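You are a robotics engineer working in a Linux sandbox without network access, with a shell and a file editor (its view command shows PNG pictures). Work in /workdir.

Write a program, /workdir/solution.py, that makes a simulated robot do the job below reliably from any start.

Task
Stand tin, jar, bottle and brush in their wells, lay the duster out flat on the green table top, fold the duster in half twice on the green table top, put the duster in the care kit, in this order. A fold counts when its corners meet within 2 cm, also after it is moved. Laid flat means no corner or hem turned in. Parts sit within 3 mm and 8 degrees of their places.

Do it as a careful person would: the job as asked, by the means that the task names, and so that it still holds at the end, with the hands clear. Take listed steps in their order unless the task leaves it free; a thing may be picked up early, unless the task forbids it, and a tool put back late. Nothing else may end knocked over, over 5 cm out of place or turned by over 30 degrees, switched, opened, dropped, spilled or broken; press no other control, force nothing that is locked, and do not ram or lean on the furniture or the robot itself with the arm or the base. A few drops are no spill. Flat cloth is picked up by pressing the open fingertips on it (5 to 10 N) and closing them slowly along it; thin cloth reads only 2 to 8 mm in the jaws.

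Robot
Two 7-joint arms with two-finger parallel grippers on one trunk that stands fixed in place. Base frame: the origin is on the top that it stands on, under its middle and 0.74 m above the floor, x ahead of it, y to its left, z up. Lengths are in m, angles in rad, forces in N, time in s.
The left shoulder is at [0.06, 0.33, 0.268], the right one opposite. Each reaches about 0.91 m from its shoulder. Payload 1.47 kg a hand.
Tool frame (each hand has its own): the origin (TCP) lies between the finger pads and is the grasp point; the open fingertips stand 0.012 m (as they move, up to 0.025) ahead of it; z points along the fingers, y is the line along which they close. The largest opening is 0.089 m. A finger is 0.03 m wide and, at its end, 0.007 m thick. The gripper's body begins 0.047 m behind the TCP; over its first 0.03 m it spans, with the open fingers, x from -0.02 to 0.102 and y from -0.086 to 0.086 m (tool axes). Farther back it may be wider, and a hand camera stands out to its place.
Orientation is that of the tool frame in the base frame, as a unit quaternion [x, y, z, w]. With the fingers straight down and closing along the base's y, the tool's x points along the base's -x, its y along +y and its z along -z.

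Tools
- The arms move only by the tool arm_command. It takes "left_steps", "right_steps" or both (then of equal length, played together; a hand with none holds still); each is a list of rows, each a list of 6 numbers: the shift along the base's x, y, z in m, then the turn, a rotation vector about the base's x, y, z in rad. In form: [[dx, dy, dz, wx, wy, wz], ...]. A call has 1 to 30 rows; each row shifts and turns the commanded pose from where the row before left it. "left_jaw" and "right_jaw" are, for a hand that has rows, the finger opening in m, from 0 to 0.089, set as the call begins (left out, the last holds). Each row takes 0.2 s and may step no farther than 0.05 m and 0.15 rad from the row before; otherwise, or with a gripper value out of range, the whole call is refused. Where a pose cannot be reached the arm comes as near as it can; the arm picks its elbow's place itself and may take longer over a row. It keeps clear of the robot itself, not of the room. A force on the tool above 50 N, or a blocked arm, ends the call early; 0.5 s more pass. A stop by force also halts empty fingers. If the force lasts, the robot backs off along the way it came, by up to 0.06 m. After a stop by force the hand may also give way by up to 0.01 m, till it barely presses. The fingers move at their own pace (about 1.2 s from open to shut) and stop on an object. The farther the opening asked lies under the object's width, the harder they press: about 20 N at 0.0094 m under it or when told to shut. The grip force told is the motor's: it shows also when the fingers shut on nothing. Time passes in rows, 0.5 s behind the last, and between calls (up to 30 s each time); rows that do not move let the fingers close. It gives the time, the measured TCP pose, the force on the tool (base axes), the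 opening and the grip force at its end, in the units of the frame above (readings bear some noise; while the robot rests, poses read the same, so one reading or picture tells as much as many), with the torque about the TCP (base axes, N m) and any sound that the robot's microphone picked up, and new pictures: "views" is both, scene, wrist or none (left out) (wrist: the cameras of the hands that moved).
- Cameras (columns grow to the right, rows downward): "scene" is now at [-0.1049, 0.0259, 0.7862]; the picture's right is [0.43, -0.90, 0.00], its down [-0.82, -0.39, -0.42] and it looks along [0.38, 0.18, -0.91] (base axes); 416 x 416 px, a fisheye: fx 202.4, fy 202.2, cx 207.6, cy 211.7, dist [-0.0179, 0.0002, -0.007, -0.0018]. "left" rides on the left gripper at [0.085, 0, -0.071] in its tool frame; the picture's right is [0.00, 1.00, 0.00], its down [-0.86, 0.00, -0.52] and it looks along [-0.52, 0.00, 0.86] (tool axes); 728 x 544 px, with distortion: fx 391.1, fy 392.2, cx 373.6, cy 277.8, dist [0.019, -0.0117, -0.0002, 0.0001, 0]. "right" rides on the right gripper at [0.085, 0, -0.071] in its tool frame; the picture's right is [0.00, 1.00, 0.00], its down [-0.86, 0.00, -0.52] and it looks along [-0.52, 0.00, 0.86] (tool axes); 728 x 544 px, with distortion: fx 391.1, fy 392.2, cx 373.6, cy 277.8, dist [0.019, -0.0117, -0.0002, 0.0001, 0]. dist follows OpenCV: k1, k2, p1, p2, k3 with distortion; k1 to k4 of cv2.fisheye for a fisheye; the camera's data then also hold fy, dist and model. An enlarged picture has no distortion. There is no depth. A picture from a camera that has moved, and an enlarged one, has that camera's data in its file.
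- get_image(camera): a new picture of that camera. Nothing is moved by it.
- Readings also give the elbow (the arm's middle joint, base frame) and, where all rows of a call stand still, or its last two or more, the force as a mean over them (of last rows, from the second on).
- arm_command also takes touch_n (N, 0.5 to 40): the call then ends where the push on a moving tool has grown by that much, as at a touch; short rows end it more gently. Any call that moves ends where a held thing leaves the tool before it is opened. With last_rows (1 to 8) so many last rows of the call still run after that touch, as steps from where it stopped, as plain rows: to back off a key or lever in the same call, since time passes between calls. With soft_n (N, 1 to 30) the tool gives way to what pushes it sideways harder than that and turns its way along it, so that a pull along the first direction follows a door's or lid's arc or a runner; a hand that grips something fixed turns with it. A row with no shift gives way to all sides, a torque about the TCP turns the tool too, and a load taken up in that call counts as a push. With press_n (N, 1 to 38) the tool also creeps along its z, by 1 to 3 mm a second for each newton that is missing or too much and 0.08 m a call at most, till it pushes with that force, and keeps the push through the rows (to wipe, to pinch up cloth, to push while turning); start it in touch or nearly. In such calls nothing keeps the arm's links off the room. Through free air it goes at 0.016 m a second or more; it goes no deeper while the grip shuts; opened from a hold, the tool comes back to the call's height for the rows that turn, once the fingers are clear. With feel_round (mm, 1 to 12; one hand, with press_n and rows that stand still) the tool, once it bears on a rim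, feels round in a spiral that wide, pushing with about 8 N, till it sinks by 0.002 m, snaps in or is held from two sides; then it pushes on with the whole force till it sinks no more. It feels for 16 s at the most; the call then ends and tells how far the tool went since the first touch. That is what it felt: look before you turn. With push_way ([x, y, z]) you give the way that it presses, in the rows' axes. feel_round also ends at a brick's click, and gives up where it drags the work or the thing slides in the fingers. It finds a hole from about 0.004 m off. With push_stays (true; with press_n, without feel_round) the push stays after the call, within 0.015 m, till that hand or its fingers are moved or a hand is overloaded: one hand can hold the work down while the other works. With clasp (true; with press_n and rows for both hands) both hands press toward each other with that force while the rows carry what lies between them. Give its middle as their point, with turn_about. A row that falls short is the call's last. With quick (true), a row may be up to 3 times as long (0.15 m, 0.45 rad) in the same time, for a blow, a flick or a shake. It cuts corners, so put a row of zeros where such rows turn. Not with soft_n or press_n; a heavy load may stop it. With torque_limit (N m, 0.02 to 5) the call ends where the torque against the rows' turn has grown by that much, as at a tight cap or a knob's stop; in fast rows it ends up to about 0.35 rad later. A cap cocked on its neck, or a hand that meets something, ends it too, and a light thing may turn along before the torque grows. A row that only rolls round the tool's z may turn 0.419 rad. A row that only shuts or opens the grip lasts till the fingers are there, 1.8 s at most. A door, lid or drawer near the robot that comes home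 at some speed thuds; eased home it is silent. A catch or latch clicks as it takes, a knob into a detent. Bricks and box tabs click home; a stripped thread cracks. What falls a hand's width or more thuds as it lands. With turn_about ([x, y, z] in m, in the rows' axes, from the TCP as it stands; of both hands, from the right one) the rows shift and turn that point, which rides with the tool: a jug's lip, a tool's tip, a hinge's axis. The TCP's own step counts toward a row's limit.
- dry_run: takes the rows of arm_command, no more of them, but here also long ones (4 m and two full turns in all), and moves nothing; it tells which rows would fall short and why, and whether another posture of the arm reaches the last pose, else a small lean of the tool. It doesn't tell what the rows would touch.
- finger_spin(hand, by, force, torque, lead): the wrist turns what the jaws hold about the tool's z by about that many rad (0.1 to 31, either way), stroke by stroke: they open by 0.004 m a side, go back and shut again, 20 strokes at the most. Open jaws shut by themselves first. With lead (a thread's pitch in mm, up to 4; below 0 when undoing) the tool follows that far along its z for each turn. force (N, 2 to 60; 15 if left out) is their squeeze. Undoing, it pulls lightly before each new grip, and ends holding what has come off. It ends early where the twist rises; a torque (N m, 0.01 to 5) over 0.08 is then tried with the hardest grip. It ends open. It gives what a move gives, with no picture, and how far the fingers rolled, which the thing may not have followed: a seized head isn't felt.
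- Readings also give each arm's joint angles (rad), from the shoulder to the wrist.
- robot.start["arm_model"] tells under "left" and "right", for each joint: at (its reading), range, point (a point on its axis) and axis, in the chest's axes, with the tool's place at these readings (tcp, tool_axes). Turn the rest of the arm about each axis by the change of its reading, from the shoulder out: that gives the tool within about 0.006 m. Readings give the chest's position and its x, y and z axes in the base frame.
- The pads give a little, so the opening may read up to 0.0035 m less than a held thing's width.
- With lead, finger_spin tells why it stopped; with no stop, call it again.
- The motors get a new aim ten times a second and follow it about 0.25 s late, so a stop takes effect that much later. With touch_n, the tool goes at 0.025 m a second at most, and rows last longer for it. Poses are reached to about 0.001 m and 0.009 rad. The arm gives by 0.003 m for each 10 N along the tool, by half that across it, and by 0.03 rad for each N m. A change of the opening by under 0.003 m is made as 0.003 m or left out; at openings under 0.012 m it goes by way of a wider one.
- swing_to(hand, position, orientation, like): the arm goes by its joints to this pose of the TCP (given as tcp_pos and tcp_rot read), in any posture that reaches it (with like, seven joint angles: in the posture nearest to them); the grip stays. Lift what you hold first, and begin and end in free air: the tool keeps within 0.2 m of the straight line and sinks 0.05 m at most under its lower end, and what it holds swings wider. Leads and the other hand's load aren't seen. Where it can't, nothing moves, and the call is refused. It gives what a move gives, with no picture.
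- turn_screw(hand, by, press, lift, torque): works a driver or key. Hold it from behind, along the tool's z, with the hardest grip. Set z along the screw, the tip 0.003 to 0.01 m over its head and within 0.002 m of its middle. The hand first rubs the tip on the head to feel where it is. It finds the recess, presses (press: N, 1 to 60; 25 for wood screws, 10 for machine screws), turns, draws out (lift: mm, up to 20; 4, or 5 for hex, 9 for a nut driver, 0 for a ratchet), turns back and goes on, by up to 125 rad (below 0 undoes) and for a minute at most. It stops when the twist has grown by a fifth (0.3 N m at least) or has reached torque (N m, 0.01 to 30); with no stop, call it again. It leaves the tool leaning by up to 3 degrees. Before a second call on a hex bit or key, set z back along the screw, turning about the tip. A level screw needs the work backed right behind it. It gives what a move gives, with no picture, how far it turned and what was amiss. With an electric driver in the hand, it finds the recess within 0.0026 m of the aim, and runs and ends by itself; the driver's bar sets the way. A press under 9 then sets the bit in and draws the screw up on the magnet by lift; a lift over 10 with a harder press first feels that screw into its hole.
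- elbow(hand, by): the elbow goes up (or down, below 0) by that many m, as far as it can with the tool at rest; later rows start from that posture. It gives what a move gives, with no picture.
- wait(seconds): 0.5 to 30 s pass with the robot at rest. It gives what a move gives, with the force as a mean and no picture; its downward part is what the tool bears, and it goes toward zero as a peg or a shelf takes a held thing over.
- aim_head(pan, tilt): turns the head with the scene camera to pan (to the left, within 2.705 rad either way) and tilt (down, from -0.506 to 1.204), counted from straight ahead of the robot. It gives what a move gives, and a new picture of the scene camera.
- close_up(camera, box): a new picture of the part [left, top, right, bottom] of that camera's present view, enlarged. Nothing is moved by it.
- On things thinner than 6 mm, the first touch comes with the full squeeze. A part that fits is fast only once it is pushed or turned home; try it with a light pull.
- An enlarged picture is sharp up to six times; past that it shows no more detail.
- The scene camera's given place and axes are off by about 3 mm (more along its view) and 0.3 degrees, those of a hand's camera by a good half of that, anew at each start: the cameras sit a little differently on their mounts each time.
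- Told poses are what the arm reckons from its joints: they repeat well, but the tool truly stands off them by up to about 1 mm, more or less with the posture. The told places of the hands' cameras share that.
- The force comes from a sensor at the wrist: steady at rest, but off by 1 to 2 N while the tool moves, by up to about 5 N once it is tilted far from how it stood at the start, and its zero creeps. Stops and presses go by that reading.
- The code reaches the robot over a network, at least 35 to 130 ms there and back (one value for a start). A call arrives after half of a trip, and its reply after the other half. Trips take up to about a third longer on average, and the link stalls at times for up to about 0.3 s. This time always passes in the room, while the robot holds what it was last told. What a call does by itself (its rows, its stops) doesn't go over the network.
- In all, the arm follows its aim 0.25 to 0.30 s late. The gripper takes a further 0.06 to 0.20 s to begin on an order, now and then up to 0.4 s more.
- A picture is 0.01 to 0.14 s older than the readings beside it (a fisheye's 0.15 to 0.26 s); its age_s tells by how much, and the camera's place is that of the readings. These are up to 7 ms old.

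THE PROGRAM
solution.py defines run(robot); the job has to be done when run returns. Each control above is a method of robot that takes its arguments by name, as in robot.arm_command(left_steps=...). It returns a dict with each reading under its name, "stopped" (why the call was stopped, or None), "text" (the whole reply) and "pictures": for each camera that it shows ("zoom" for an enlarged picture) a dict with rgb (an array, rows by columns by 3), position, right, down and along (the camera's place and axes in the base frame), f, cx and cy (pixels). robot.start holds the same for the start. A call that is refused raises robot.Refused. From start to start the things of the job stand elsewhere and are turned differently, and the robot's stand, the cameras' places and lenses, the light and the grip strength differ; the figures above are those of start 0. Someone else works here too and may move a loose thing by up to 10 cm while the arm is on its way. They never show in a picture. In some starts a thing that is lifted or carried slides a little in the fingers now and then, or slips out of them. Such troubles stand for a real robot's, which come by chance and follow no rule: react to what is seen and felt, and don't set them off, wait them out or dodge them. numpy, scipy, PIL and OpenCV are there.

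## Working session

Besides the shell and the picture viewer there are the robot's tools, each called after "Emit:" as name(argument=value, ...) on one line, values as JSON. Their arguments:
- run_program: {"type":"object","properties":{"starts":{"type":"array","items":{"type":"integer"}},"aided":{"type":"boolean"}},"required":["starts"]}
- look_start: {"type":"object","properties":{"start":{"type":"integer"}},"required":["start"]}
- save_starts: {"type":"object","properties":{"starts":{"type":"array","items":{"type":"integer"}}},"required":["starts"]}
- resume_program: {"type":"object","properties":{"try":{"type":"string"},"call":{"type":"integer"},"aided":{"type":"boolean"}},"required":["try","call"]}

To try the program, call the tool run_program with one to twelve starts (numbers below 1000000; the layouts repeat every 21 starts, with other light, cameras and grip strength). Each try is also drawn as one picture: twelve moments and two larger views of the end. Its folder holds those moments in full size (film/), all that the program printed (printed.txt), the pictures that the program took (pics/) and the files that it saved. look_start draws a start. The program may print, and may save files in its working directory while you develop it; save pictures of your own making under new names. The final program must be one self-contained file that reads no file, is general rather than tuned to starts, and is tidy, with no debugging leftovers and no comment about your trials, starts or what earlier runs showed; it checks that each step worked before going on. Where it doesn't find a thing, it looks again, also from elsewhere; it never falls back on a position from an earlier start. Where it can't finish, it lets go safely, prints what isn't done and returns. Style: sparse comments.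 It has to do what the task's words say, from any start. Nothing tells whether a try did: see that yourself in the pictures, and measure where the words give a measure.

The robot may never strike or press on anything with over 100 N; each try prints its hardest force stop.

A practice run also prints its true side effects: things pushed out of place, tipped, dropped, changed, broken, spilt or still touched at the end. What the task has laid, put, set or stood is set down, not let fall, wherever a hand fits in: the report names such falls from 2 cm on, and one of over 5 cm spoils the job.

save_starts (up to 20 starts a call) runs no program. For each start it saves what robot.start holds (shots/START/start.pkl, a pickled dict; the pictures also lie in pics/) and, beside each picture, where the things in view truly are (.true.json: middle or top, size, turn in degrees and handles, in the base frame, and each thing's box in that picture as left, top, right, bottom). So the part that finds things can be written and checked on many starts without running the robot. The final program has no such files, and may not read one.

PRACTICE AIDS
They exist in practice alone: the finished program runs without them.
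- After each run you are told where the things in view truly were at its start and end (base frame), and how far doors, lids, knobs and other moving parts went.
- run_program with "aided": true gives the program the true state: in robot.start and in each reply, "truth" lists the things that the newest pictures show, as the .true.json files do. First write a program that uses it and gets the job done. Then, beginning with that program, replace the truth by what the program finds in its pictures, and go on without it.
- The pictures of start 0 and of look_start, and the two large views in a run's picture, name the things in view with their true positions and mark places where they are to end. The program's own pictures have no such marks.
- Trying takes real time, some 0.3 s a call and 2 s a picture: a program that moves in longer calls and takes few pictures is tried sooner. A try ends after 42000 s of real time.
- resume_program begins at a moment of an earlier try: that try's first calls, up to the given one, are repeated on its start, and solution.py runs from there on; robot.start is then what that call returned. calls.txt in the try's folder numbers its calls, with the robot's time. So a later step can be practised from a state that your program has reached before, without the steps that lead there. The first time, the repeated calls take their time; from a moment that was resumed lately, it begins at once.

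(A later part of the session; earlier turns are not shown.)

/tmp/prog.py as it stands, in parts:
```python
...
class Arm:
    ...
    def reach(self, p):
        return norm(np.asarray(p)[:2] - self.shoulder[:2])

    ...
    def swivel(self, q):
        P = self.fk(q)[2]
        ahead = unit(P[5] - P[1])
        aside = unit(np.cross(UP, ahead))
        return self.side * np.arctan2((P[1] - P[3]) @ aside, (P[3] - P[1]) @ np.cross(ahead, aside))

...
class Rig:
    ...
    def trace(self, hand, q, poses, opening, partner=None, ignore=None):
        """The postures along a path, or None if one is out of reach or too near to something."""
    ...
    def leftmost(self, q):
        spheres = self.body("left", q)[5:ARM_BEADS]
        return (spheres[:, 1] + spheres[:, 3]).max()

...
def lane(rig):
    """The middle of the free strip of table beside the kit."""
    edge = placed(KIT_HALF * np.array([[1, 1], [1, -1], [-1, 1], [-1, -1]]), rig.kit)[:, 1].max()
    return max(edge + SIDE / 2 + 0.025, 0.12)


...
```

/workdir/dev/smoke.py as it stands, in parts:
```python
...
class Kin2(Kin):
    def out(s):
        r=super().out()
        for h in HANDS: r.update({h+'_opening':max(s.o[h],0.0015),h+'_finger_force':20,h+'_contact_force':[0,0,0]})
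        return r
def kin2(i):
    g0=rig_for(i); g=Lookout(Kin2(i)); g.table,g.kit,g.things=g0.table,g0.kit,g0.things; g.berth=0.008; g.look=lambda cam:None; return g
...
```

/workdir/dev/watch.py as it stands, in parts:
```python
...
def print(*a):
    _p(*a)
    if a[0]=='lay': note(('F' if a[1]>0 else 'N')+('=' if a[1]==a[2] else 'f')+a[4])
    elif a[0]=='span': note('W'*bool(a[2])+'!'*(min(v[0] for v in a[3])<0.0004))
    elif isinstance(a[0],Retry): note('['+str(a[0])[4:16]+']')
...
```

```bash
cd /workdir; cat dev/watch.py dev/smoke.py; cat dev/harness.py 2>/dev/null || ls dev; cat dev/l.sh
```

```text
# wraps the cloth steps to log what they saw and chose
import pickle, os
harness.quiet(globals())
LOG=[]
def _truth(rig):
    try: return rig.robot.thing('duster')
    except Exception: return None
def _wrap():
    G=globals(); o0=G['overlook']
    def overlook(rig,*a,**k):
        o=o0(rig,*a,**k); t=_truth(rig); cam=[c for c in rig.state['pictures']][0]
        LOG.append(dict(kit=rig.kit,table=rig.table,mask=np.packbits(o.mask),grid=(o.grid[0,0],o.mask.shape),pic=f'rec/{rig.robot.n:03d}_{cam}.png',n=rig.robot.n,rim=o.rim,area=o.area,corners=[(c.point,c.inward,c.quality) for c in o.corners],truth=t,marks=[],note=''))
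        print(f'look n={rig.robot.n} area {o.area/SIDE**2:.3f} sides',(sides_of(o.quad())*1000).round().astype(int),t and t['lies_open'],((o.shortfalls()*1000).round(),(o.widths().min(1)*1000).round(),(o.widths().max(1)*1000).round()) if o.area>0.9*SIDE**2 else ''); save(); return o
    G['overlook']=overlook
    p0=G['pinch']
    def pinch(rig,slides,force,*a,**k):
        if LOG: LOG[-1]['marks']+=[(h,tips(rig,h)[:2]) for h in slides]
        r=p0(rig,slides,force,*a,**k); print('pinched n=',rig.robot.n,[rig.opening(h) for h in slides]); note(' '.join(f'{h[0]}{rig.opening(h)*1000:.1f}'+'w'*(rig.state[h+'_finger_force']<12) for h in slides)); return r
    G['pinch']=pinch
    d0=G['spread']
    def spread(rig,*a):
        ok=d0(rig,*a)
        if not ok: note('x')
        return ok
    G['spread']=spread
    t0=G['tighten']
    def tighten(rig,*a):
        s=t0(rig,*a); note(f's{s*1000:.0f}'); return s
    G['tighten']=tighten
_p=print
def print(*a):
    _p(*a)
    if a[0]=='lay': note(('F' if a[1]>0 else 'N')+('=' if a[1]==a[2] else 'f')+a[4])
    elif a[0]=='span': note('W'*bool(a[2])+'!'*(min(v[0] for v in a[3])<0.0004))
    elif isinstance(a[0],Retry): note('['+str(a[0])[4:16]+']')
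def note(s):
    if LOG: LOG[-1]['note']+=' '+s; save()
def save(): pickle.dump(LOG,open('log.pkl','wb'))
_wrap()
def start(robot):
    robot=harness.Spy(robot); g=Lookout(robot); return robot,g
def resumed(robot):
    """A rig for a resumed try, with the items in their wells."""
    import json
    robot,g=start(robot); robot.tag='cloth'; i=int(os.getcwd().split('start')[-1])%21
    f=pickle.load(open(f'/workdir/shots/{i}/start.pkl','rb')); st=g.state; g.state=f; g.find_table(); g.state=st
    T=json.load(open(f'/workdir/shots/{i}/pics/000_scene.true.json')); T=T if isinstance(T,list) else T.get('things',T)
    k=[t for t in T if t['name']=='care kit' and 'centre' in t][0]; g.kit=np.r_[k['centre'][:2],np.radians(k['yaw'])]
    for it in ITEMS: g.filled.add(it.name); g.note(it,upright(placed(it.well,g.kit),g.kit[2],WELL_FLOOR))
    return robot,g
def snap(g,*cams):
    keep=g.state.get('pictures')
    for c in cams: g.call('get_image',camera=c)
    g.state['pictures']=keep
def zoom(g,pt,half=45):
    v=g.look('scene'); u=v.project(np.array(pt)); g.call('close_up',camera='scene',box=[int(u[0]-half),int(u[1]-half),int(u[0]+half),int(u[1]+half)])
def corners(robot): return np.array(robot.thing('duster')['own_corners'])
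def true_pair(o,robot,which):
    C=corners(robot)[:,:2]; k=np.argsort(C[:,0]); k=k[:2] if which=='near' else k[2:] if which=='far' else which
    return [min(o.corners,key=lambda c:norm(c.point-C[i])) for i in k]
def meet(robot):
    C=corners(robot); d=cdist(C,C)*1000
    pairs=min(([d[0,1],d[2,3]],[d[0,3],d[1,2]]),key=max)
    return f'pairs {np.round(pairs).astype(int).tolist()} all {d.max():.0f} top {robot.thing("duster")["top_z"]}'
def check(g,label,h=0.36):
    o=measure(g,h); r=cv2.minAreaRect(o.rim.astype(np.float32))[1]; m=meet(g.robot)
    print(label,'n=',g.robot.n,m,'box',np.round(np.array(r)*1000)); note(m[6:].split(' top')[0].replace(' ','')); return o
def stage(g,label,hands):
    snap(g,'scene'); p=np.mean([tips(g,h) for h in hands],0)
    print(label,np.round(p*1000).astype(int).tolist(),str(np.round((corners(g.robot)-at(p,0))*1000).astype(int).tolist()).replace(' ',''),(sides_of(corners(g.robot))*1000).round(),[round(float(g.aims[h][1][2,0]),2) for h in hands])
def stepwise():
    def hang_and_lay(rig,errands,outline,way,force,reach):
        if not errands or not get_ready(rig,errands): return False
        stage(rig,'over',HANDS); take_up(rig,errands,force,tries=2); stage(rig,'pinch',HANDS); S=stops_of(errands)
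        play(rig,*S[3:-5],step=0.02); stage(rig,'hang',HANDS)
        play(rig,*S[-5:-1],step=0.02)
        rig.cloth=np.mean([tips(rig,h)[:2] for h in HANDS],0)[None]-0.055*way; tip_over(rig,way,reach); return True
    globals()['hang_and_lay']=hang_and_lay
def rel(g,label,pic=False,half=40):
    p=np.mean([tips(g,h) for h in HANDS],0)
    if pic: zoom(g,p*[1,1,0.5]+[-0.02,0,0],half)
    else: snap(g,'scene')
    print(label,np.round(p*1000).astype(int).tolist(),str(np.round((corners(g.robot)-at(p,0))*1000).astype(int).tolist()).replace(' ',''))
def both(g,d,step=0.02,**k):
    play(g,{h:(g.aims[h][0]+d,g.aims[h][1]) for h in HANDS},step=step,**k)
def wzoom(g,hand,pt,half=0.03):
    v=g.look(hand); u=v.project(np.array(pt)); h=half*v.focal[0]/norm(pt-v.eye)
    g.call('close_up',camera=hand,box=[int(max(0,u[0]-h)),int(max(0,u[1]-h)),int(min(727,u[0]+h)),int(min(543,u[1]+h))])
def cs(g,label):
    snap(g,'scene'); C=corners(g.robot); print(label,str(np.round(C*1000).astype(int).tolist()).replace(' ',''),(sides_of(C)*1000).round())
def pair_stops(g,way,path):
    """rigid pair from where it is: (centre xy, z, roll)"""
    mid=np.mean([tips(g,h) for h in HANDS],0); base=g.__dict__.setdefault('base',None) or {h:(g.aims[h][0]-mid,g.aims[h][1]) for h in HANDS}; g.base=base
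    S=[]
    for xy,z,roll in path:
        T=turned(at(roll*perp(way),0.0)); S.append({h:(at(np.array(xy),z)+T@base[h][0],T@base[h][1]) for h in HANDS})
    return S
def withdraw(g,jaw=0.02):
    g.glide({h:[(g.aims[h][0]-d*g.aims[h][1][:,2]+z*UP,g.aims[h][1]) for d,z in ((0,0),(0,0),(0.01,0),(0.02,0),(0.035,0),(0.06,0.01),(0.08,0.03))] for h in HANDS},{h:jaw for h in HANDS})
def wipe_in(g,y,roll=0.55,top=0.17):
    X=g.table[1]; way=np.array([-1.,0]); g.base=None
    S=pair_stops(g,way,[((X+0.015,y),top,roll),((X+0.01,y),0.06,roll),((X-0.05,y),0.03,roll),((X-0.17,y),0.016,roll),((X-0.19,y),0.012,roll)])
    play(g,*S[:2],step=0.02); rel(g,'beyond'); play(g,*S[2:],step=0.02); rel(g,'landed'); withdraw(g); g.cloth=np.array([[X-0.13,y]])
import sys; sys.path.insert(0,'/workdir/dev')
import harness,pickle,glob,time,numpy as np
src=open('/workdir/dev/fake.py').read().replace('from fit1 import *','')
harness.load(globals()); exec(src)
def outline_of(e):
    if 'mask' in e:
        o,shape=e['grid']; G=np.stack(np.meshgrid(*[np.arange(n)*CELL for n in shape],indexing='ij'),-1)+o
        return Outline(G,np.unpackbits(e['mask'])[:shape[0]*shape[1]].reshape(shape).astype(bool))
    G=plan_grid(e['rim'].mean(0),0.3,CELL); m=np.zeros(G.shape[:2],np.uint8)
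    cv2.fillPoly(m,[((e['rim']-G[0,0])/CELL).round().astype(np.int32)[:,::-1]],1); return Outline(G,m>0)
def square(c,yaw,half=SIDE/2+0.002):
    G=plan_grid(c,0.25,CELL); return Outline(G,box(half)(local(G,np.r_[c,yaw])))
class Kin2(Kin):
    def out(s):
        r=super().out()
        for h in HANDS: r.update({h+'_opening':max(s.o[h],0.0015),h+'_finger_force':20,h+'_contact_force':[0,0,0]})
        return r
def kin2(i):
    g0=rig_for(i); g=Lookout(Kin2(i)); g.table,g.kit,g.things=g0.table,g0.kit,g0.things; g.berth=0.008; g.look=lambda cam:None; return g
def logs(pat): return [(int(d.split('start')[-1])%21,e) for d in sorted(glob.glob('/workdir/runs/'+pat)) for e in pickle.load(open(d+'/log.pkl','rb'))]
def terms(g,hand,q,opening,partner):
    arm=g.arms[hand]; upper,lower,tool=arm.spheres(q,opening); moving=np.vstack([upper[5:],lower,tool]); things=list(g.things.values())
    T=dict(wall=g.table[3]-0.005-(moving[:,1]+moving[:,3]).max(),trunk=gap(moving,TRUNK)-0.015,utrunk=gap(upper[5:],TRUNK)-0.032,partner=gap(moving,partner)-0.01,
      tool_arm=gap(tool,partner[:ARM_BEADS])-0.035,arm_tool=gap(moving[:-len(tool)],partner[ARM_BEADS:])-0.035,self=gap(np.vstack([lower[3:],tool]),upper[:9])-0.01,
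      slack=(arm.slack(q)-0.04)/10,far=g.table[1]+0.12-(tool[:,0]+tool[:,3]).max(),things=gap(tool,np.vstack(things))-0.004 if things else 1,
      ground=(tool[:,2]-tool[:,3]*0.9-g.ground(tool)).min()+0.002,low=(lower[:,2]-lower[:,3]).min()-0.05)
    k=min(T,key=T.get); return k,round(float(T[k]),3)
def why(g,stops,q=None,opening=0.01,start=None):
    q=dict(q or {h:g.joints(h) for h in HANDS}); paths=together(start or {h:g.aims[h] for h in stops[0]},*stops); worst=(1,)
    for n,poses in enumerate(zip(*paths.values())):
        for h,pose in zip(paths,poses):
            q[h]=g.arms[h].advance(q[h],*pose)
            if q[h] is None: return ('unreachable',h,n,pose[0].round(3),worst)
        for h in paths:
            k,v=terms(g,h,q[h],opening,g.body(other(h),q[other(h)],opening)); worst=min(worst,(v,k,h,n,tuple(paths[h][n][0].round(3).tolist()),q[h].round(1).tolist() if k=='slack' else ''))
    return worst
def rect(c,yaw,half):
    G=plan_grid(c,0.25,CELL); return Outline(G,box(half)(local(G,np.r_[c,yaw])))
if __name__=='__main__':
    L=iter([e for i,e in logs('049_start4')][:8]+[logs('058_start4')[1][1]])
    def overlook(rig,*a):
        o=outline_of(next(L)); print('look',round(o.area/SIDE**2,2),(o.shortfalls()*1000).round()); return o
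    t=time.time()
    try: flatten(kin2(4))
    except StopIteration: print('end')
    print(time.time()-t)
"""Loads the program from src/ and wraps the robot to log and record."""
import glob, pickle, time, sys, os
import numpy as np, cv2
np.set_printoptions(precision=4, suppress=True, linewidth=170)
def source():
    return ''.join(open(f).read() for f in sorted(glob.glob('/workdir/src/*.py')))
def load(ns):
    src=source()
    path=os.path.abspath('prog.py') if '/runs/' in os.getcwd() else '/tmp/prog.py'
    open(path,'w').write(src)
    exec(compile(src,path,'exec'),ns)
class Spy:
    def __init__(s,robot,loud=False):
        s.loud=loud; s.robot=robot; s.Refused=robot.Refused; s.start=dict(robot.start); s.n=0; s.t0=time.time(); s.tag=''; s.truth=s.start.get('truth'); s.last=s.start; s.k=0
        if 'arm_model' not in s.start:
            s.start['arm_model']=pickle.load(open('/workdir/shots/0/start.pkl','rb'))['arm_model']
        os.makedirs('rec',exist_ok=True)
    def __getattr__(s,name):
        def f(**kw):
            try: r=getattr(s.robot,name)(**kw)
            except s.Refused as e:
                open('trace.txt','a').write(f'   REFUSED {name} {str(e)[:300]}\n'); raise
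            s.n+=1; s.last={**s.last,**r}
            if r.get('truth'): s.truth=r['truth']
            extra=[l for l in r['text'].split('\n') if not l.startswith(('clock','left_','right_','chest','head','hardest','stops so','left joints','right joints'))]
            hs=[h for h in('left','right') if h+'_steps' in kw or kw.get('hand')==h]
            opts={k:(round(v,4) if isinstance(v,float) else v) for k,v in kw.items() if k not in('left_steps','right_steps','like','position','orientation','hand','box')}
            msg=f"[{s.n} t={r.get('clock')} {time.time()-s.t0:.0f}s] {name} {opts}"
            for h in hs:
                if h+'_tcp_pos' in r: msg+=f" {h[0].upper()} n={len(kw.get(h+'_steps',[]))} p={r[h+'_tcp_pos']} F={r[h+'_contact_force']} o={r[h+'_opening']}/{r[h+'_finger_force']}"
            if extra and name not in('get_image','close_up'): msg+='\n      > '+' | '.join(extra).replace("the force on the tool changed by as much as was asked; the commanded pose now lies on the row's line, as far along as the tool got","touch")[:400]
            for c,p in r.get('pictures',{}).items():
                s.k+=1; fn=f'rec/{s.n:03d}_{c}'
                cv2.imwrite(fn+'.png',p['rgb'][...,::-1])
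                pickle.dump(({k:v for k,v in p.items() if k!='rgb'},{k:v for k,v in s.last.items() if k not in('pictures','text','arm_model')},s.tag),open(fn+'.pkl','wb'))
                for t in r.get('truth',[]):
                    if t['name']=='duster' and s.tag.startswith('cloth'): msg+=f"\n      cloth {t['own_corners']} open {t['lies_open']} top {t['top_z']} "+str({k:v for k,v in t.items() if k not in('own_corners','lies_open','top_z','name','corners','centre','box')})
            (print(msg,flush=True) if s.loud else 0); open('trace.txt','a').write(msg+'\n'+''.join(f"      q{h[0]} {r.get(h+'_joint angles')}\n" for h in hs))
            return r
        return f
    def thing(s,name):
        return next(t for t in s.truth if name in t['name'])
def rec(fn):
    p,st,tag=pickle.load(open(fn[:-4]+'.pkl','rb')); p['rgb']=np.ascontiguousarray(cv2.imread(fn[:-4]+'.png')[...,::-1]); return p,st,tag
def quiet(ns):
    def p(*a): open('trace.txt','a').write('## '+' '.join(str(x) for x in a)+'\n')
    ns['print']=p
grep -hE '^## .|^      > [^s]' /workdir/runs/$1*/trace.txt | cut -c4-${2:-200}
```

```bash
cd /workdir; nproc; for s in 114 115 117 122; do echo "== $s"; grep -h "CRASH" runs/090_start$s/trace.txt | cut -c1-700; tail -n 8 runs/090_start$s/trace.txt | head -7 | cut -c1-260; done; echo == 106; tail -n 9 runs/090_start106/trace.txt | cut -c1-260
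```

```text
2
== 114
      qr [1.431, -0.284, -0.035, 2.906, -0.035, 0.52, 0.23]
[76 t=119.0 145s] arm_command {'right_jaw': 0.048} R n=1 p=[0.1085, -0.0525, 0.0586] F=[0.2, -0.3, -0.3] o=0.0476/0.1
      qr [1.431, -0.284, -0.035, 2.906, -0.035, 0.52, 0.23]
[77 t=121.0 147s] arm_command {} R n=7 p=[0.1083, -0.0525, 0.1139] F=[0.3, 0.0, -0.5] o=0.0476/0.0
      qr [1.422, -0.48, -0.023, 2.85, -0.026, 0.771, 0.225]
[78 t=121.8 147s] arm_command {} R n=1 p=[0.1086, -0.0526, 0.1443] F=[0.2, 0.2, -0.6] o=0.0476/0.0
      qr [1.419, -0.559, -0.016, 2.805, -0.021, 0.894, 0.22]
== 115
## CRASH ^^^^^^^   File "/workdir/runs/090_start115/prog.py", line 411, in move     return self.glide({hand: path}, None if jaw is None else {hand: jaw}, **options)            ~~~~~~~~~~^^^^^^^^^^^^^^^^^^^^^^^^^^^^^^^^^^^^^^^^^^^^^^^^^^^^^^^^^^^^^^^   File "/workdir/runs/090_start115/prog.py", line 396, in glide     count = self.rows_ahead(paths["left"][:30]) if "left" in paths else 30             ~~~~~~~~~~~~~~~^^^^^^^^^^^^^^^^^^^^   File "/workdir/runs/090_start115/prog.py", line 383, in rows_ahead     raise Retry("the left arm could meet the wall") <run_path>.Retry: the left arm could meet the wall 
      ql [2.47, 0.806, -1.792, 2.808, 0.84, 1.185, 1.436]
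      qr [0.391, 0.031, 0.661, 2.625, -0.035, 0.494, -1.272]
## the left arm could meet the wall
[428 t=921.2 2019s] arm_command {'left_jaw': 0.04, 'right_jaw': 0.04} L n=1 p=[0.2361, 0.2229, 0.0484] F=[0.9, 0.6, -1.0] o=0.0396/0.0 R n=1 p=[0.2392, -0.0113, 0.0475] F=[-0.2, 1.0, -0.5] o=0.0393/0.0
      ql [2.468, 0.805, -1.791, 2.806, 0.838, 1.185, 1.436]
      qr [0.391, 0.031, 0.66, 2.623, -0.037, 0.494, -1.272]
## the left arm could meet the wall
== 117
## CRASH ^^^^^^^   File "/workdir/runs/090_start117/prog.py", line 411, in move     return self.glide({hand: path}, None if jaw is None else {hand: jaw}, **options)            ~~~~~~~~~~^^^^^^^^^^^^^^^^^^^^^^^^^^^^^^^^^^^^^^^^^^^^^^^^^^^^^^^^^^^^^^^   File "/workdir/runs/090_start117/prog.py", line 396, in glide     count = self.rows_ahead(paths["left"][:30]) if "left" in paths else 30             ~~~~~~~~~~~~~~~^^^^^^^^^^^^^^^^^^^^   File "/workdir/runs/090_start117/prog.py", line 383, in rows_ahead     raise Retry("the left arm could meet the wall") <run_path>.Retry: the left arm could meet the wall 
      ql [0.473, -0.312, -0.412, 3.025, 0.38, 0.644, -2.423]
## an arm was blocked
[381 t=833.5 2034s] arm_command {'left_jaw': 0.04, 'right_jaw': 0.04} L n=1 p=[0.2484, 0.2527, 0.0306] F=[-0.6, 0.5, 0.3] o=0.04/0.0 R n=1 p=[0.2548, 0.0578, 0.0295] F=[-0.1, 0.7, 0.3] o=0.0396/0.0
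      > the left forearm leant on something, up to 43 N
      ql [0.473, -0.314, -0.408, 3.025, 0.374, 0.646, -2.416]
      qr [-0.991, -0.492, 2.133, 2.346, 0.731, 0.641, 1.693]
## the left arm could meet the wall
== 122
## CRASH ^^^^^^^   File "/workdir/runs/090_start122/prog.py", line 411, in move     return self.glide({hand: path}, None if jaw is None else {hand: jaw}, **options)            ~~~~~~~~~~^^^^^^^^^^^^^^^^^^^^^^^^^^^^^^^^^^^^^^^^^^^^^^^^^^^^^^^^^^^^^^^   File "/workdir/runs/090_start122/prog.py", line 396, in glide     count = self.rows_ahead(paths["left"][:30]) if "left" in paths else 30             ~~~~~~~~~~~~~~~^^^^^^^^^^^^^^^^^^^^   File "/workdir/runs/090_start122/prog.py", line 383, in rows_ahead     raise Retry("the left arm could meet the wall") <run_path>.Retry: the left arm could meet the wall 
      ql [-0.623, -0.374, 0.545, 2.911, 0.529, 1.122, 0.185]
      qr [1.182, 0.977, -0.136, 1.126, -0.38, 0.941, 1.477]
[662 t=1494.2 3613s] elbow {'by': -0.0178} L n=0 p=[0.2163, 0.2912, 0.0591] F=[0.1, 0.4, 0.4] o=0.0377/0.1
      > the left forearm leant on something, up to 113 N | stopped (left hand): the arm was blocked (forearm on something outside); the commanded pose is now the measured one
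      ql [0.497, -0.424, -0.707, 2.95, 0.031, 0.995, 0.595]
## an arm was blocked
## the left arm could meet the wall
== 106
[3059 t=4328.2 6399s] elbow {'by': 0.0044} R n=0 p=[0.1839, 0.0093, 0.1172] F=[-1.4, 1.2, 0.7] o=0.0398/0.0
      qr [1.977, -0.251, -0.763, 2.583, -0.258, 0.759, 2.991]
[3060 t=4329.2 6400s] elbow {'by': 0.0044} R n=0 p=[0.1839, 0.0093, 0.1172] F=[-1.4, 0.9, 0.6] o=0.0398/0.0
      qr [1.977, -0.251, -0.763, 2.583, -0.258, 0.759, 2.991]
[3061 t=4330.1 6400s] elbow {'by': 0.0044} R n=0 p=[0.1839, 0.0093, 0.1172] F=[-1.4, 0.9, 0.4] o=0.0398/0.0
      qr [1.977, -0.251, -0.763, 2.583, -0.258, 0.759, 2.991]
[3062 t=4331.1 6401s] elbow {'by': 0.0044} R n=0 p=[0.1839, 0.0093, 0.1172] F=[-1.3, 0.9, 0.5] o=0.0398/0.1
      qr [1.977, -0.251, -0.763, 2.583, -0.258, 0.759, 2.991]
## GIVEUP the duster is not laid flat
```

```bash
cd /workdir; f=runs/090_start110/trace.txt; n=$(grep -n "not in sight" $f | head -1 | cut -d: -f1); echo $n; sed -n "$((n-75)),$((n))p" $f | grep -v "^      q" | cut -c1-250 | head -50
```

```text
828
[308 t=602.3 1292s] arm_command {'left_jaw': 0.024, 'right_jaw': 0.024} L n=10 p=[0.2577, 0.3255, 0.1194] F=[0.1, 0.1, -0.2] o=0.0239/0.0 R n=10 p=[0.2387, 0.0592, 0.1175] F=[0.3, -0.6, -0.2] o=0.0237/0.0
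[309 t=606.0 1295s] arm_command {} R n=14 p=[0.3295, -0.3859, 0.3305] F=[0.0, 0.5, -0.4] o=0.0237/0.1
[310 t=608.6 1296s] arm_command {'left_jaw': 0.089} L n=10 p=[0.3309, 0.2122, 0.3609] F=[0.3, 0.0, -0.1] o=0.0888/0.0
[311 t=None 1297s] get_image {'camera': 'left'}
      cloth [[0.509, 0.374, 0.011], [0.537, 0.094, 0.001], [0.248, 0.061, 0.001], [0.229, 0.343, 0.006]] open 0.97 top 0.014 {}
## look n=311 area 1.023 sides [286 277 282 280] 0.97 (array([ 4., 13., -1.,  9.]), array([284., 286.]), array([297., 295.]))
[312 t=615.6 1308s] arm_command {} L n=5 p=[0.4195, 0.3493, 0.2498] F=[0.0, 0.2, 0.0] o=0.0888/0.0
[313 t=619.8 1312s] swing_to {} L n=0 p=[0.505, 0.3544, 0.1703] F=[-0.2, 0.3, -0.4] o=0.0888/0.0
[314 t=621.0 1313s] elbow {'by': -0.0281} L n=0 p=[0.5047, 0.3546, 0.1701] F=[-0.2, 0.3, 0.0] o=0.0888/0.1
[315 t=622.4 1314s] arm_command {'left_jaw': 0.0267} L n=1 p=[0.5048, 0.3543, 0.17] F=[-0.1, 0.1, -0.1] o=0.0267/0.1
[316 t=625.9 1316s] arm_command {'right_jaw': 0.0304} R n=12 p=[0.5289, -0.0119, 0.1692] F=[0.7, 0.0, 0.1] o=0.0304/0.0
[317 t=627.7 1318s] arm_command {'left_jaw': 0.0267, 'right_jaw': 0.0304} L n=4 p=[0.5045, 0.3542, 0.0844] F=[-0.2, 0.0, -0.1] o=0.0267/0.1 R n=4 p=[0.529, 0.1081, 0.0863] F=[0.7, -0.1, -0.2] o=0.0304/0.1
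## lay -1 1.0 -0.08 BB
[318 t=630.5 1321s] arm_command {'touch_n': 6} L n=6 p=[0.5044, 0.3541, 0.0317] F=[-0.3, 0.0, -0.1] o=0.0267/0.0 R n=6 p=[0.5289, 0.108, 0.0342] F=[0.4, -0.2, 0.1] o=0.0304/0.2
[319 t=632.1 1325s] arm_command {'press_n': 6.0, 'push_way': [0, 0, -1]} L n=5 p=[0.5055, 0.3544, 0.0262] F=[-1.8, -0.3, 8.9] o=0.0276/1.3 R n=5 p=[0.5304, 0.1091, 0.0279] F=[0.6, 0.1, 5.9] o=0.0308/0.1
[320 t=633.8 1330s] arm_command {'press_n': 6.0, 'push_way': [0, 0, -1]} L n=5 p=[0.5054, 0.3544, 0.0262] F=[-1.1, -0.6, 6.7] o=0.0272/0.5 R n=5 p=[0.5304, 0.1091, 0.0279] F=[0.6, 0.1, 5.8] o=0.0308/0.1
[321 t=636.0 1336s] arm_command {'left_jaw': 0.005, 'right_jaw': 0.005, 'press_n': 6.0, 'push_way': [0, 0, -1]} L n=5 p=[0.5054, 0.3542, 0.0262] F=[-0.7, 0.3, 5.7] o=0.0052/0.9 R n=5 p=[0.5294, 0.1103, 0.0285] F=[-0.6, 0.1, 6.3] o=0.0097/15.9
[322 t=637.9 1344s] arm_command {'left_jaw': 0.0, 'right_jaw': 0.0, 'press_n': 6.0, 'push_way': [0, 0, -1]} L n=4 p=[0.5059, 0.3542, 0.026] F=[-0.3, -0.4, 5.9] o=0.0015/22.4 R n=4 p=[0.5294, 0.1104, 0.0285] F=[-0.6, 0.4, 6.3] o=0.0097/15.2
## pinched n= 322 [0.0015, 0.0097]
[323 t=641.6 1354s] arm_command {} L n=14 p=[0.5736, 0.2898, 0.3314] F=[-0.2, 0.4, -0.1] o=0.0015/22.8 R n=14 p=[0.5696, 0.0635, 0.331] F=[0.4, 0.5, -0.1] o=0.0092/15.1
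## span 0.247 True [(0.0015, 22.8), (0.0092, 15.1)]
[324 t=645.6 1366s] arm_command {} L n=22 p=[0.4667, 0.3041, 0.0608] F=[0.1, 0.2, -0.1] o=0.0015/23.0 R n=22 p=[0.4657, 0.0567, 0.0616] F=[0.5, -0.5, 0.2] o=0.0/0.1
      > stopped in row 16 (right hand): the held thing left the tool; the commanded pose is now the measured one
[325 t=649.0 1373s] arm_command {'left_jaw': 0.024, 'right_jaw': 0.024} L n=10 p=[0.4312, 0.3039, 0.1461] F=[-0.1, 0.2, -0.1] o=0.0237/0.0 R n=10 p=[0.4298, 0.0564, 0.1468] F=[0.4, -0.6, 0.3] o=0.0239/0.1
[326 t=653.1 1376s] arm_command {} R n=13 p=[0.3298, -0.3852, 0.3301] F=[0.0, 0.5, -0.2] o=0.0239/0.0
[327 t=656.4 1378s] arm_command {'left_jaw': 0.089} L n=13 p=[0.3366, 0.2212, 0.3603] F=[-0.1, 0.6, 0.2] o=0.0888/0.0
[328 t=None 1379s] get_image {'camera': 'left'}
      cloth [[0.703, 0.176, -0.736], [0.553, 0.082, -0.729], [0.551, 0.212, -0.735], [0.572, 0.297, -0.726]] open 0.31 top -0.697 {}
[329 t=657.8 1380s] arm_command {'left_jaw': 0.089} L n=2 p=[0.3017, 0.1493, 0.3598] F=[0.0, 0.0, 0.5] o=0.0888/0.1
[330 t=None 1381s] get_image {'camera': 'left'}
      cloth [[0.703, 0.176, -0.736], [0.553, 0.082, -0.729], [0.551, 0.212, -0.735], [0.572, 0.297, -0.726]] open 0.31 top -0.697 {}
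[331 t=661.2 1384s] arm_command {} L n=10 p=[0.222, 0.008, 0.2496] F=[-0.1, 0.6, 0.0] o=0.0888/0.1
[332 t=663.2 1385s] arm_command {} L n=2 p=[0.2217, 0.0071, 0.3186] F=[-0.5, 0.1, -0.2] o=0.0888/0.0
[333 t=669.0 1389s] swing_to {} L n=0 p=[0.3014, -0.1502, 0.3605] F=[-0.2, 0.0, 0.3] o=0.0888/0.0
[334 t=669.8 1389s] arm_command {'left_jaw': 0.089} L n=1 p=[0.3014, -0.1503, 0.3605] F=[-0.2, 0.2, 0.3] o=0.0888/0.1
[335 t=None 1390s] get_image {'camera': 'left'}
      cloth [[0.703, 0.176, -0.736], [0.553, 0.082, -0.729], [0.551, 0.212, -0.735], [0.572, 0.297, -0.726]] open 0.31 top -0.697 {}
[336 t=675.6 1397s] arm_command {'left_jaw': 0.089} L n=11 p=[0.25, 0.2504, 0.3601] F=[-0.1, 0.1, 0.0] o=0.0888/0.1
[337 t=None 1398s] get_image {'camera': 'left'}
      cloth [[0.703, 0.176, -0.736], [0.553, 0.082, -0.729], [0.551, 0.212, -0.735], [0.572, 0.297, -0.726]] open 0.31 top -0.697 {}
## the duster is not in sight
```

```bash
cd /workdir; cat > /tmp/a1.py <<'E'
import re,sys
exec(open('/workdir/dev/smoke.py').read().split("if __name__")[0])
for s,k in ((122,9),(117,7),(115,5)):
    g=kin2(s%21); arm=g.arms['left']; L=open(f'/workdir/runs/090_start{s}/trace.txt').read().split('\n'); out=[]
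    for i,l in enumerate(L):
        if l.startswith('['): head=l
        if l.startswith('      ql ['):
            q=np.array(eval(l[9:])); out.append(head.split(' L ')[0][:46].ljust(46)+f" n={re.search(r'L n=([0-9]+)',head).group(1)} p{arm.fk(q)[0].round(2)} q{q[:4].round(2)} sw {arm.swivel(q):.2f} left {g.leftmost(q):.3f}")
    print(s,g.table.round(3),round(lane(g),3)); print('\n'.join(out[-k:]))
print(arm.limits.T)
for i in range(21):
    g=kin2(i); print(i,g.table[[1,3]].round(3),g.kit[:2].round(2),round(lane(g),3),end=' | ')
E
python /tmp/a1.py
```

```text
122 [-0.135  0.56  -0.39   0.53 ] 0.12
[651 t=1459.7 3577s] arm_command {}            n=22 p[0.24 0.23 0.04] q[-0.92 -0.92  1.56  2.7 ] sw 0.93 left 0.378
[652 t=1463.0 3585s] arm_command {'left_jaw':  n=10 p[0.23 0.27 0.12] q[-0.82 -1.02  1.18  2.7 ] sw 1.00 left 0.378
[654 t=1467.0 3588s] arm_command {}            n=1 p[0.25 0.26 0.12] q[-0.87 -0.98  1.23  2.64] sw 0.98 left 0.378
[655 t=1472.7 3592s] arm_command {'left_jaw':  n=25 p[0.37 0.12 0.36] q[ 0.15 -0.7   0.44  2.33] sw 0.46 left 0.457
[657 t=1480.1 3602s] swing_to {}               n=0 p[0.22 0.29 0.17] q[-0.84 -0.79  0.61  2.75] sw 0.54 left 0.414
[658 t=1481.5 3604s] arm_command {'left_jaw':  n=1 p[0.22 0.29 0.17] q[-0.84 -0.78  0.62  2.74] sw 0.53 left 0.413
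[660 t=1489.3 3610s] arm_command {'left_jaw':  n=4 p[0.22 0.29 0.09] q[-0.62 -0.49  0.52  2.89] sw 0.25 left 0.413
[661 t=1490.9 3611s] arm_command {'touch_n': 6 n=3 p[0.22 0.29 0.06] q[-0.62 -0.37  0.55  2.91] sw 0.19 left 0.425
[662 t=1494.2 3613s] elbow {'by': -0.0178}     n=0 p[0.22 0.29 0.06] q[ 0.5  -0.42 -0.71  2.95] sw -0.28 left 0.545
117 [ 0.11   0.595 -0.455  0.475] 0.157
[375 t=817.6 1942s] arm_command {'touch_n': 6} n=6 p[0.25 0.25 0.04] q[-0.53 -0.39  0.71  2.98] sw 0.25 left 0.400
[376 t=819.2 1946s] arm_command {'press_n': 6. n=5 p[0.25 0.25 0.03] q[-0.53 -0.35  0.72  2.98] sw 0.23 left 0.406
[377 t=820.9 1954s] arm_command {'press_n': 6. n=5 p[0.25 0.25 0.03] q[-0.53 -0.35  0.72  2.98] sw 0.23 left 0.406
[378 t=827.2 1995s] arm_command {'left_jaw': 0 n=5 p[0.25 0.25 0.03] q[-0.52 -0.35  0.71  2.98] sw 0.22 left 0.407
[379 t=829.2 2009s] arm_command {'left_jaw': 0 n=4 p[0.25 0.25 0.03] q[-0.52 -0.35  0.71  2.98] sw 0.22 left 0.407
[380 t=831.5 2026s] elbow {'by': -0.0227}      n=0 p[0.25 0.25 0.03] q[ 0.47 -0.31 -0.41  3.02] sw -0.12 left 0.509
[381 t=833.5 2034s] arm_command {'left_jaw': 0 n=1 p[0.25 0.25 0.03] q[ 0.47 -0.31 -0.41  3.02] sw -0.12 left 0.509
115 [-0.095  0.6   -0.315  0.485] 0.12
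[424 t=911.6 1989s] arm_command {}             n=1 p[0.56 0.23 0.33] q[ 1.35  0.57 -1.54  1.56] sw 0.71 left 0.378
[425 t=912.5 1992s] arm_command {}             n=1 p[0.56 0.23 0.33] q[ 1.35  0.56 -1.55  1.57] sw 0.71 left 0.378
[426 t=917.7 2011s] arm_command {}             n=22 p[0.27 0.22 0.03] q[ 2.21  0.74 -1.61  2.71] sw 0.74 left 0.433
[427 t=920.0 2018s] arm_command {'left_jaw': 0 n=8 p[0.24 0.22 0.05] q[ 2.47  0.81 -1.79  2.81] sw 0.79 left 0.450
[428 t=921.2 2019s] arm_command {'left_jaw': 0 n=1 p[0.24 0.22 0.05] q[ 2.47  0.8  -1.79  2.81] sw 0.79 left 0.450
[[-3.0543 -2.0246 -3.0543 -0.0524 -3.0543 -1.6581 -3.0543]
 [ 3.0543  2.0595  3.0543  3.1591  3.0543  3.1067  3.0543]]
0 [0.59  0.475] [ 0.48 -0.27] 0.12 | 1 [0.545 0.53 ] [ 0.4 -0.2] 0.132 | 2 [0.605 0.48 ] [ 0.45 -0.21] 0.12 | 3 [0.595 0.48 ] [ 0.48 -0.28] 0.12 | 4 [0.59 0.47] [ 0.46 -0.24] 0.12 | 5 [0.595 0.525] [ 0.45 -0.15] 0.18 | 6 [0.6   0.485] [ 0.46 -0.22] 0.12 | 7 [0.595 0.48 ] [ 0.46 -0.22] 0.121 | 8 [0.545 0.525] [ 0.4  -0.14] 0.18 | 9 [0.6  0.48] [ 0.46 -0.22] 0.12 | 10 [0.6   0.485] [ 0.44 -0.26] 0.12 | 11 [0.595 0.48 ] [ 0.45 -0.26] 0.12 | 12 [0.595 0.475] [ 0.47 -0.17] 0.157 | 13 [0.595 0.48 ] [ 0.46 -0.26] 0.12 | 14 [0.595 0.48 ] [ 0.44 -0.21] 0.12 | 15 [0.6   0.525] [ 0.46 -0.21] 0.12 | 16 [0.59  0.475] [ 0.45 -0.19] 0.14 | 17 [0.56 0.53] [ 0.42 -0.2 ] 0.12 | 18 [0.585 0.48 ] [ 0.47 -0.19] 0.134 | 19 [0.55  0.535] [ 0.36 -0.11] 0.217 | 20 [0.6  0.48] [ 0.44 -0.25] 0.12 | 
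```

```bash
cd /workdir; cat > /tmp/a2.py <<'E'
import re,sys
exec(open('/workdir/dev/smoke.py').read().split("if __name__")[0])
g=kin2(0); arm=g.arms['left']; R=[]
for f in glob.glob('/workdir/runs/0[5-9]*/trace.txt'):
    q=None; head=''
    for l in open(f):
        if l.startswith('['): head=l
        if l.startswith('      ql ['):
            q1=np.array(eval(l[9:]))
            if '] elbow' in head and q is not None:
                by=float(re.search(r"'by': ([-0-9.e]+)",head).group(1)); R.append((arm.swivel(q),arm.swivel(q1),by,q[1],q[3],arm.reach(arm.fk(q)[2][5])))
            q=q1
R=np.array(R); D=R[R[:,2]<-0.003]; print(len(R),len(D))
for a,b in ((-1,0.15),(0.15,0.2),(0.2,0.25),(0.25,0.3),(0.3,0.35),(0.35,0.45),(0.45,2)):
    S=D[(D[:,0]>=a)&(D[:,0]<b)]; print(a,b,len(S),'wrong',(S[:,1]<S[:,0]-0.02).sum(),'still',(abs(S[:,1]-S[:,0])<0.02).sum())
print(D[D[:,1]<D[:,0]-0.02].round(2))
E
python /tmp/a2.py; sed -n 1,146p src/50_lookout.py | grep -n "def \|PARKED" 
```

```text
991 971
-1 0.15 0 wrong 0 still 0
0.15 0.2 34 wrong 1 still 0
0.2 0.25 54 wrong 1 still 0
0.25 0.3 102 wrong 0 still 0
0.3 0.35 182 wrong 0 still 4
0.35 0.45 451 wrong 0 still 2
0.45 2 148 wrong 0 still 0
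[[ 0.19 -0.28 -0.02 -0.37  2.91  0.2 ]
 [ 0.22 -0.12 -0.02 -0.35  2.98  0.19]]
3:PARKED = {"left": ([0.36, 0.24, 0.33], down(0.0, 0.35)), "right": ([0.33, -0.385, 0.33], down(0.0, 0.35))}
11:    def __init__(self, robot):
17:    def view(self, reply, camera):
21:    def look(self, camera):
24:    def extend_table(self, view):
32:    def find_table(self):
40:    def table_grid(self, cell):
44:    def park(self, hand):
45:        return self.arrived(hand, *PARKED[hand], 0.02) or self.travel(hand, *PARKED[hand])
47:    def outlook(self, hand, p, R):
54:    def fit_kit(self, view):
58:        def guesses():
80:    def calibrate(self, hand, spot):
90:        def misses(x):
100:    def note(self, item, pose):
103:    def forget(self, item):
107:    def find(self, view, item, grid):
125:    def survey(self, wanted):
```

```bash
cd /workdir; cat > /tmp/a3.py <<'E'
import re,glob,collections
n=0; tot=collections.Counter(); lost=collections.Counter()
for f in sorted(glob.glob('/workdir/runs/0[5-9]*/trace.txt')):
    L=open(f).read().split('\n'); last=None; head=''
    for l in L:
        if l.startswith('['): head=l
        if l.startswith('## pinched'):
            last=eval(l[l.index('['):])
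            for o in last: tot['empty' if o<0.0004 else 'thin' if o<0.0012 else 'ok' if o<0.006 else 'jam']+=1
        if 'held thing left' in l and last:
            hand=re.search(r'\((\w+) hand',l).group(1); o=last[-1] if hand=='right' else last[0]
            lost['thin' if o<0.0012 else 'ok' if o<0.006 else 'jam']+=1
            print(f.split('/')[-2][:3]+'_'+f.split('start')[1][:-10],hand[0],last,re.findall(r' o=([-0-9.]+)',head),re.findall(r'p=\[[^,]*,[^,]*, ([0-9.]+)',head),end=' | ')
print(); print(tot,lost)
E
python /tmp/a3.py
```

```text
058_4 r [0.0024, 0.0007] ['0.0017', '0.0'] ['0.0356', '0.0309'] | 061_0 r [0.0059, 0.0029] ['0.002', '0.0048'] ['0.0294', '0.0275'] | 061_0 r [0.002, 0.0064] ['0.002', '0.0'] ['0.0508', '0.0498'] | 061_0 r [0.0064, 0.0059] ['0.0015', '0.0'] ['0.078', '0.0772'] | 061_3 l [0.0] ['0.0'] ['0.0423'] | Traceback (most recent call last):
  File "/tmp/a3.py", line 8, in <module>
    last=eval(l[l.index('['):])
  File "<string>", line 1
    [[224,332,4],[214,65,0],[485,21,9],[506,307,1]] [267. 275. 287. 283.]
                                                     ^^^^^^^^^
SyntaxError: invalid syntax. Perhaps you forgot a comma?
```

```bash
cd /workdir; sed -i "s/l.startswith('## pinched')/l.startswith('## pinched n=')/" /tmp/a3.py; python /tmp/a3.py | tr -d "'" | cut -c1-2600
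```

```text
058_4 r [0.0024, 0.0007] [0.0017, 0.0] [0.0356, 0.0309] | 061_0 r [0.0059, 0.0029] [0.002, 0.0048] [0.0294, 0.0275] | 061_0 r [0.002, 0.0064] [0.002, 0.0] [0.0508, 0.0498] | 061_0 r [0.0064, 0.0059] [0.0015, 0.0] [0.078, 0.0772] | 061_3 l [0.0] [0.0] [0.0423] | 088_5 l [0.004] [0.0749] [0.0554] | 090_106 r [0.002, 0.0] [0.0] [0.0364] | 090_106 r [0.0] [0.0] [0.0353] | 090_106 l [0.0016, 0.009] [0.0043, 0.0051] [0.0262, 0.0263] | 090_106 l [0.0012, 0.0016] [0.0, 0.0016] [0.3121, 0.3127] | 090_106 r [0.0023, 0.0016] [0.0043, 0.0055] [0.0259, 0.0263] | 090_106 r [0.0023, 0.0016] [0.0043, 0.0055] [0.0275, 0.0266] | 090_108 r [0.0017, 0.0021] [0.0048, 0.0036] [0.0267, 0.0276] | 090_108 r [0.0023, 0.0017] [0.0053, 0.0048] [0.0264, 0.0259] | 090_108 l [0.0008, 0.0084] [0.0, 0.0017] [0.0461, 0.0451] | 090_108 r [0.0017, 0.0] [0.0] [0.0367] | 090_108 l [0.0, 0.0021] [0.0] [0.0418] | 090_108 l [0.0008, 0.0017] [0.0, 0.0017] [0.071, 0.0698] | 090_108 l [0.0, 0.0] [0.0, 0.0] [0.0405, 0.037] | 090_108 l [0.0017, 0.0017] [0.0044, 0.0023] [0.029, 0.0296] | 090_110 r [0.002, 0.002] [0.0048, 0.0048] [0.0294, 0.0286] | 090_110 r [0.0] [0.0] [0.0368] | 090_110 r [0.0015, 0.0097] [0.0015, 0.0] [0.0608, 0.0616] | 090_112 l [0.0, 0.0015] [0.0] [0.0367] | 090_112 r [0.0035, 0.0009] [0.0015, 0.0] [0.3263, 0.3282] | 090_113 l [0.0, 0.0016] [0.0] [0.0407] | 090_113 r [0.0021, 0.0016] [0.0044, 0.0047] [0.0264, 0.0262] | 090_113 l [0.0008, 0.0021] [0.0, 0.0021] [0.1052, 0.102] | 090_113 r [0.0021, 0.0016] [0.0016] [0.0682] | 090_115 l [0.0, 0.0017] [0.0] [0.037] | 090_116 r [0.0016, 0.0008] [0.0016, 0.0] [0.1568, 0.1521] | 090_116 l [0.0092, 0.0024] [0.0, 0.002] [0.1555, 0.1552] | 090_116 l [0.0, 0.002] [0.0] [0.0419] | 090_116 l [0.0, 0.0008] [0.0] [0.0423] | 090_116 r [0.0024] [0.0024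, 0.0] [0.2173, 0.2135] | 090_117 r [0.0028, 0.0] [0.0] [0.0359] | 090_118 l [0.0084, 0.0019] [0.0, 0.0019] [0.0573, 0.0505] | 090_118 l [0.0017, 0.0017] [0.0, 0.0017] [0.0563, 0.0525] | 090_118 l [0.0] [0.0] [0.0371] | 090_122 r [0.002, 0.0008] [0.002, 0.0] [0.309, 0.3067] | 090_122 r [0.002, 0.002] [0.002] [0.0963] | 090_124 l [0.0064, 0.0016] [0.0007, 0.0016] [0.1696, 0.1647] | 090_124 l [0.0028, 0.0108] [0.006, 0.0028] [0.0281, 0.0276] | 090_124 r [0.0016, 0.0] [0.0] [0.0363] | 090_124 l [0.0012, 0.0021] [0.0039, 0.0053] [0.0279, 0.0265] | 092_4 r [0.0024, 0.0] [0.0] [0.0347] | 094_4 r [0.002, 0.0] [0.0] [0.0341] | 
Counter({ok: 683, empty: 83, jam: 62, thin: 16}) Counter({thin: 24, ok: 18, jam: 5})
```

```bash
cd /workdir; grep -v "^      q" runs/092_start4/trace.txt | grep -E "^\[|^## " | sed -n '8,34p' | sed -e 's/arm_command//; s/.push_way.: \[0, 0, -1\]//; s/ t=[^]]*\]/]/' | cut -c1-230
```

```text
[6]  {'touch_n': 6} L n=6 p=[0.5019, 0.251, 0.0315] F=[0.5, 0.2, 0.2] o=0.0439/0.2 R n=6 p=[0.5071, 0.0244, 0.0317] F=[0.3, -0.1, -0.1] o=0.0439/0.1
[7]  {'press_n': 7.0, } L n=5 p=[0.5034, 0.2514, 0.0249] F=[-1.4, -0.4, 9.0] o=0.0449/0.9 R n=5 p=[0.5085, 0.0262, 0.0249] F=[-0.8, -0.1, 8.2] o=0.0449/1.6
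[8]  {'press_n': 7.0, } L n=5 p=[0.5034, 0.2514, 0.0249] F=[-1.2, -0.4, 6.9] o=0.0445/1.3 R n=5 p=[0.5083, 0.026, 0.025] F=[0.3, 0.5, 6.4] o=0.0445/0.8
[9]  {'left_jaw': 0.005, 'right_jaw': 0.005, 'press_n': 7.0, } L n=5 p=[0.5035, 0.251, 0.0264] F=[-0.7, -1.2, 6.6] o=0.0051/1.6 R n=5 p=[0.5086, 0.0267, 0.0263] F=[0.5, 0.4, 5.9] o=0.0048/0.8
[10]  {'left_jaw': 0.0, 'right_jaw': 0.0, 'press_n': 7.0, } L n=4 p=[0.5038, 0.2511, 0.0262] F=[-1.0, -1.4, 8.3] o=0.0024/19.9 R n=4 p=[0.5084, 0.0269, 0.0257] F=[-0.1, 0.2, 6.4] o=0.0/16.2
## pinched n= 10 [0.0024, 0.0]
[11]  {} R n=1 p=[0.5069, 0.0242, 0.0339] F=[0.1, 0.1, -0.2] o=0.0/16.0
[12]  {'right_jaw': 0.056} R n=1 p=[0.5064, 0.0233, 0.0347] F=[0.2, 0.6, -0.2] o=0.0561/0.1
[13]  {'touch_n': 6} R n=1 p=[0.508, 0.025, 0.0318] F=[0.6, 0.1, 0.0] o=0.0561/0.1
[14]  {'press_n': 8.5, } R n=5 p=[0.5095, 0.0262, 0.0231] F=[-0.6, -0.7, 9.6] o=0.0571/2.3
[15]  {'press_n': 8.5, } R n=5 p=[0.5095, 0.0262, 0.0232] F=[-0.1, -0.6, 8.2] o=0.0568/2.1
[16]  {'right_jaw': 0.005, 'press_n': 8.5, } R n=5 p=[0.5094, 0.0284, 0.027] F=[0.4, 2.9, 8.2] o=0.0105/13.1
[17]  {'right_jaw': 0.0, 'press_n': 8.5, } R n=4 p=[0.5094, 0.0284, 0.027] F=[-0.3, 2.5, 10.0] o=0.0105/12.6
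## pinched n= 17 [0.0105]
[18] get_image {'camera': 'right'}
[19] close_up {'camera': 'right'}
[20]  {} L n=14 p=[0.4862, 0.2325, 0.0507] F=[0.3, 0.2, 0.1] o=0.0024/19.8 R n=14 p=[0.4921, 0.038, 0.0469] F=[0.4, -0.4, 0.1] o=0.002/5.6
[21] get_image {'camera': 'right'}
[22] close_up {'camera': 'right'}
[23]  {} L n=3 p=[0.4773, 0.233, 0.0323] F=[0.5, 0.1, 0.1] o=0.0024/20.0 R n=3 p=[0.4825, 0.0429, 0.0336] F=[0.5, 0.1, 2.5] o=0.002/5.3
[24]  {'press_n': 6, } L n=5 p=[0.4781, 0.2325, 0.026] F=[-0.8, 0.4, 6.6] o=0.0024/19.9 R n=5 p=[0.4821, 0.0429, 0.0329] F=[0.0, -0.4, 5.6] o=0.002/5.4
[25]  {'press_n': 6, } L n=5 p=[0.4784, 0.2329, 0.0261] F=[-0.5, -0.4, 5.4] o=0.0024/20.2 R n=5 p=[0.4821, 0.0429, 0.0328] F=[-0.1, -0.4, 5.6] o=0.002/6.1
[26]  {'left_jaw': 0.012, 'right_jaw': 0.012, 'press_n': 6, } L n=3 p=[0.483, 0.2367, 0.0265] F=[0.0, -0.7, 4.8] o=0.0119/0.1 R n=3 p=[0.4862, 0.0394, 0.0267] F=[-0.1, -0.2, 3.0] o=0.0122/0.1
[27]  {'left_jaw': 0.024, 'right_jaw': 0.024, 'press_n': 6, } L n=3 p=[0.4871, 0.241, 0.0264] F=[-0.6, -1.1, 7.1] o=0.0241/0.1 R n=3 p=[0.491, 0.0367, 0.0265] F=[-0.4, 1.5, 6.1] o=0.0245/0.1
[28]  {'left_jaw': 0.036, 'right_jaw': 0.036, 'press_n': 6, } L n=3 p=[0.4911, 0.2456, 0.0259] F=[-0.2, -0.8, 4.6] o=0.0364/0.1 R n=3 p=[0.4954, 0.033, 0.0257] F=[-0.4, 1.2, 5.9] o=0.0367/0.8
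[29]  {'left_jaw': 0.048, 'right_jaw': 0.048, 'press_n': 6, } L n=3 p=[0.4951, 0.2502, 0.0245] F=[-1.0, -0.8, 7.0] o=0.049/1.1 R n=3 p=[0.5006, 0.0283, 0.0245] F=[-0.6, 0.4, 6.2] o=0.0479/0.3
[30]  {'press_n': 4, } L n=5 p=[0.5081, 0.2635, 0.0245] F=[-0.2, -1.5, 2.8] o=0.0483/0.1 R n=5 p=[0.5142, 0.0147, 0.0245] F=[-0.4, 2.0, 4.7] o=0.0479/0.4
```

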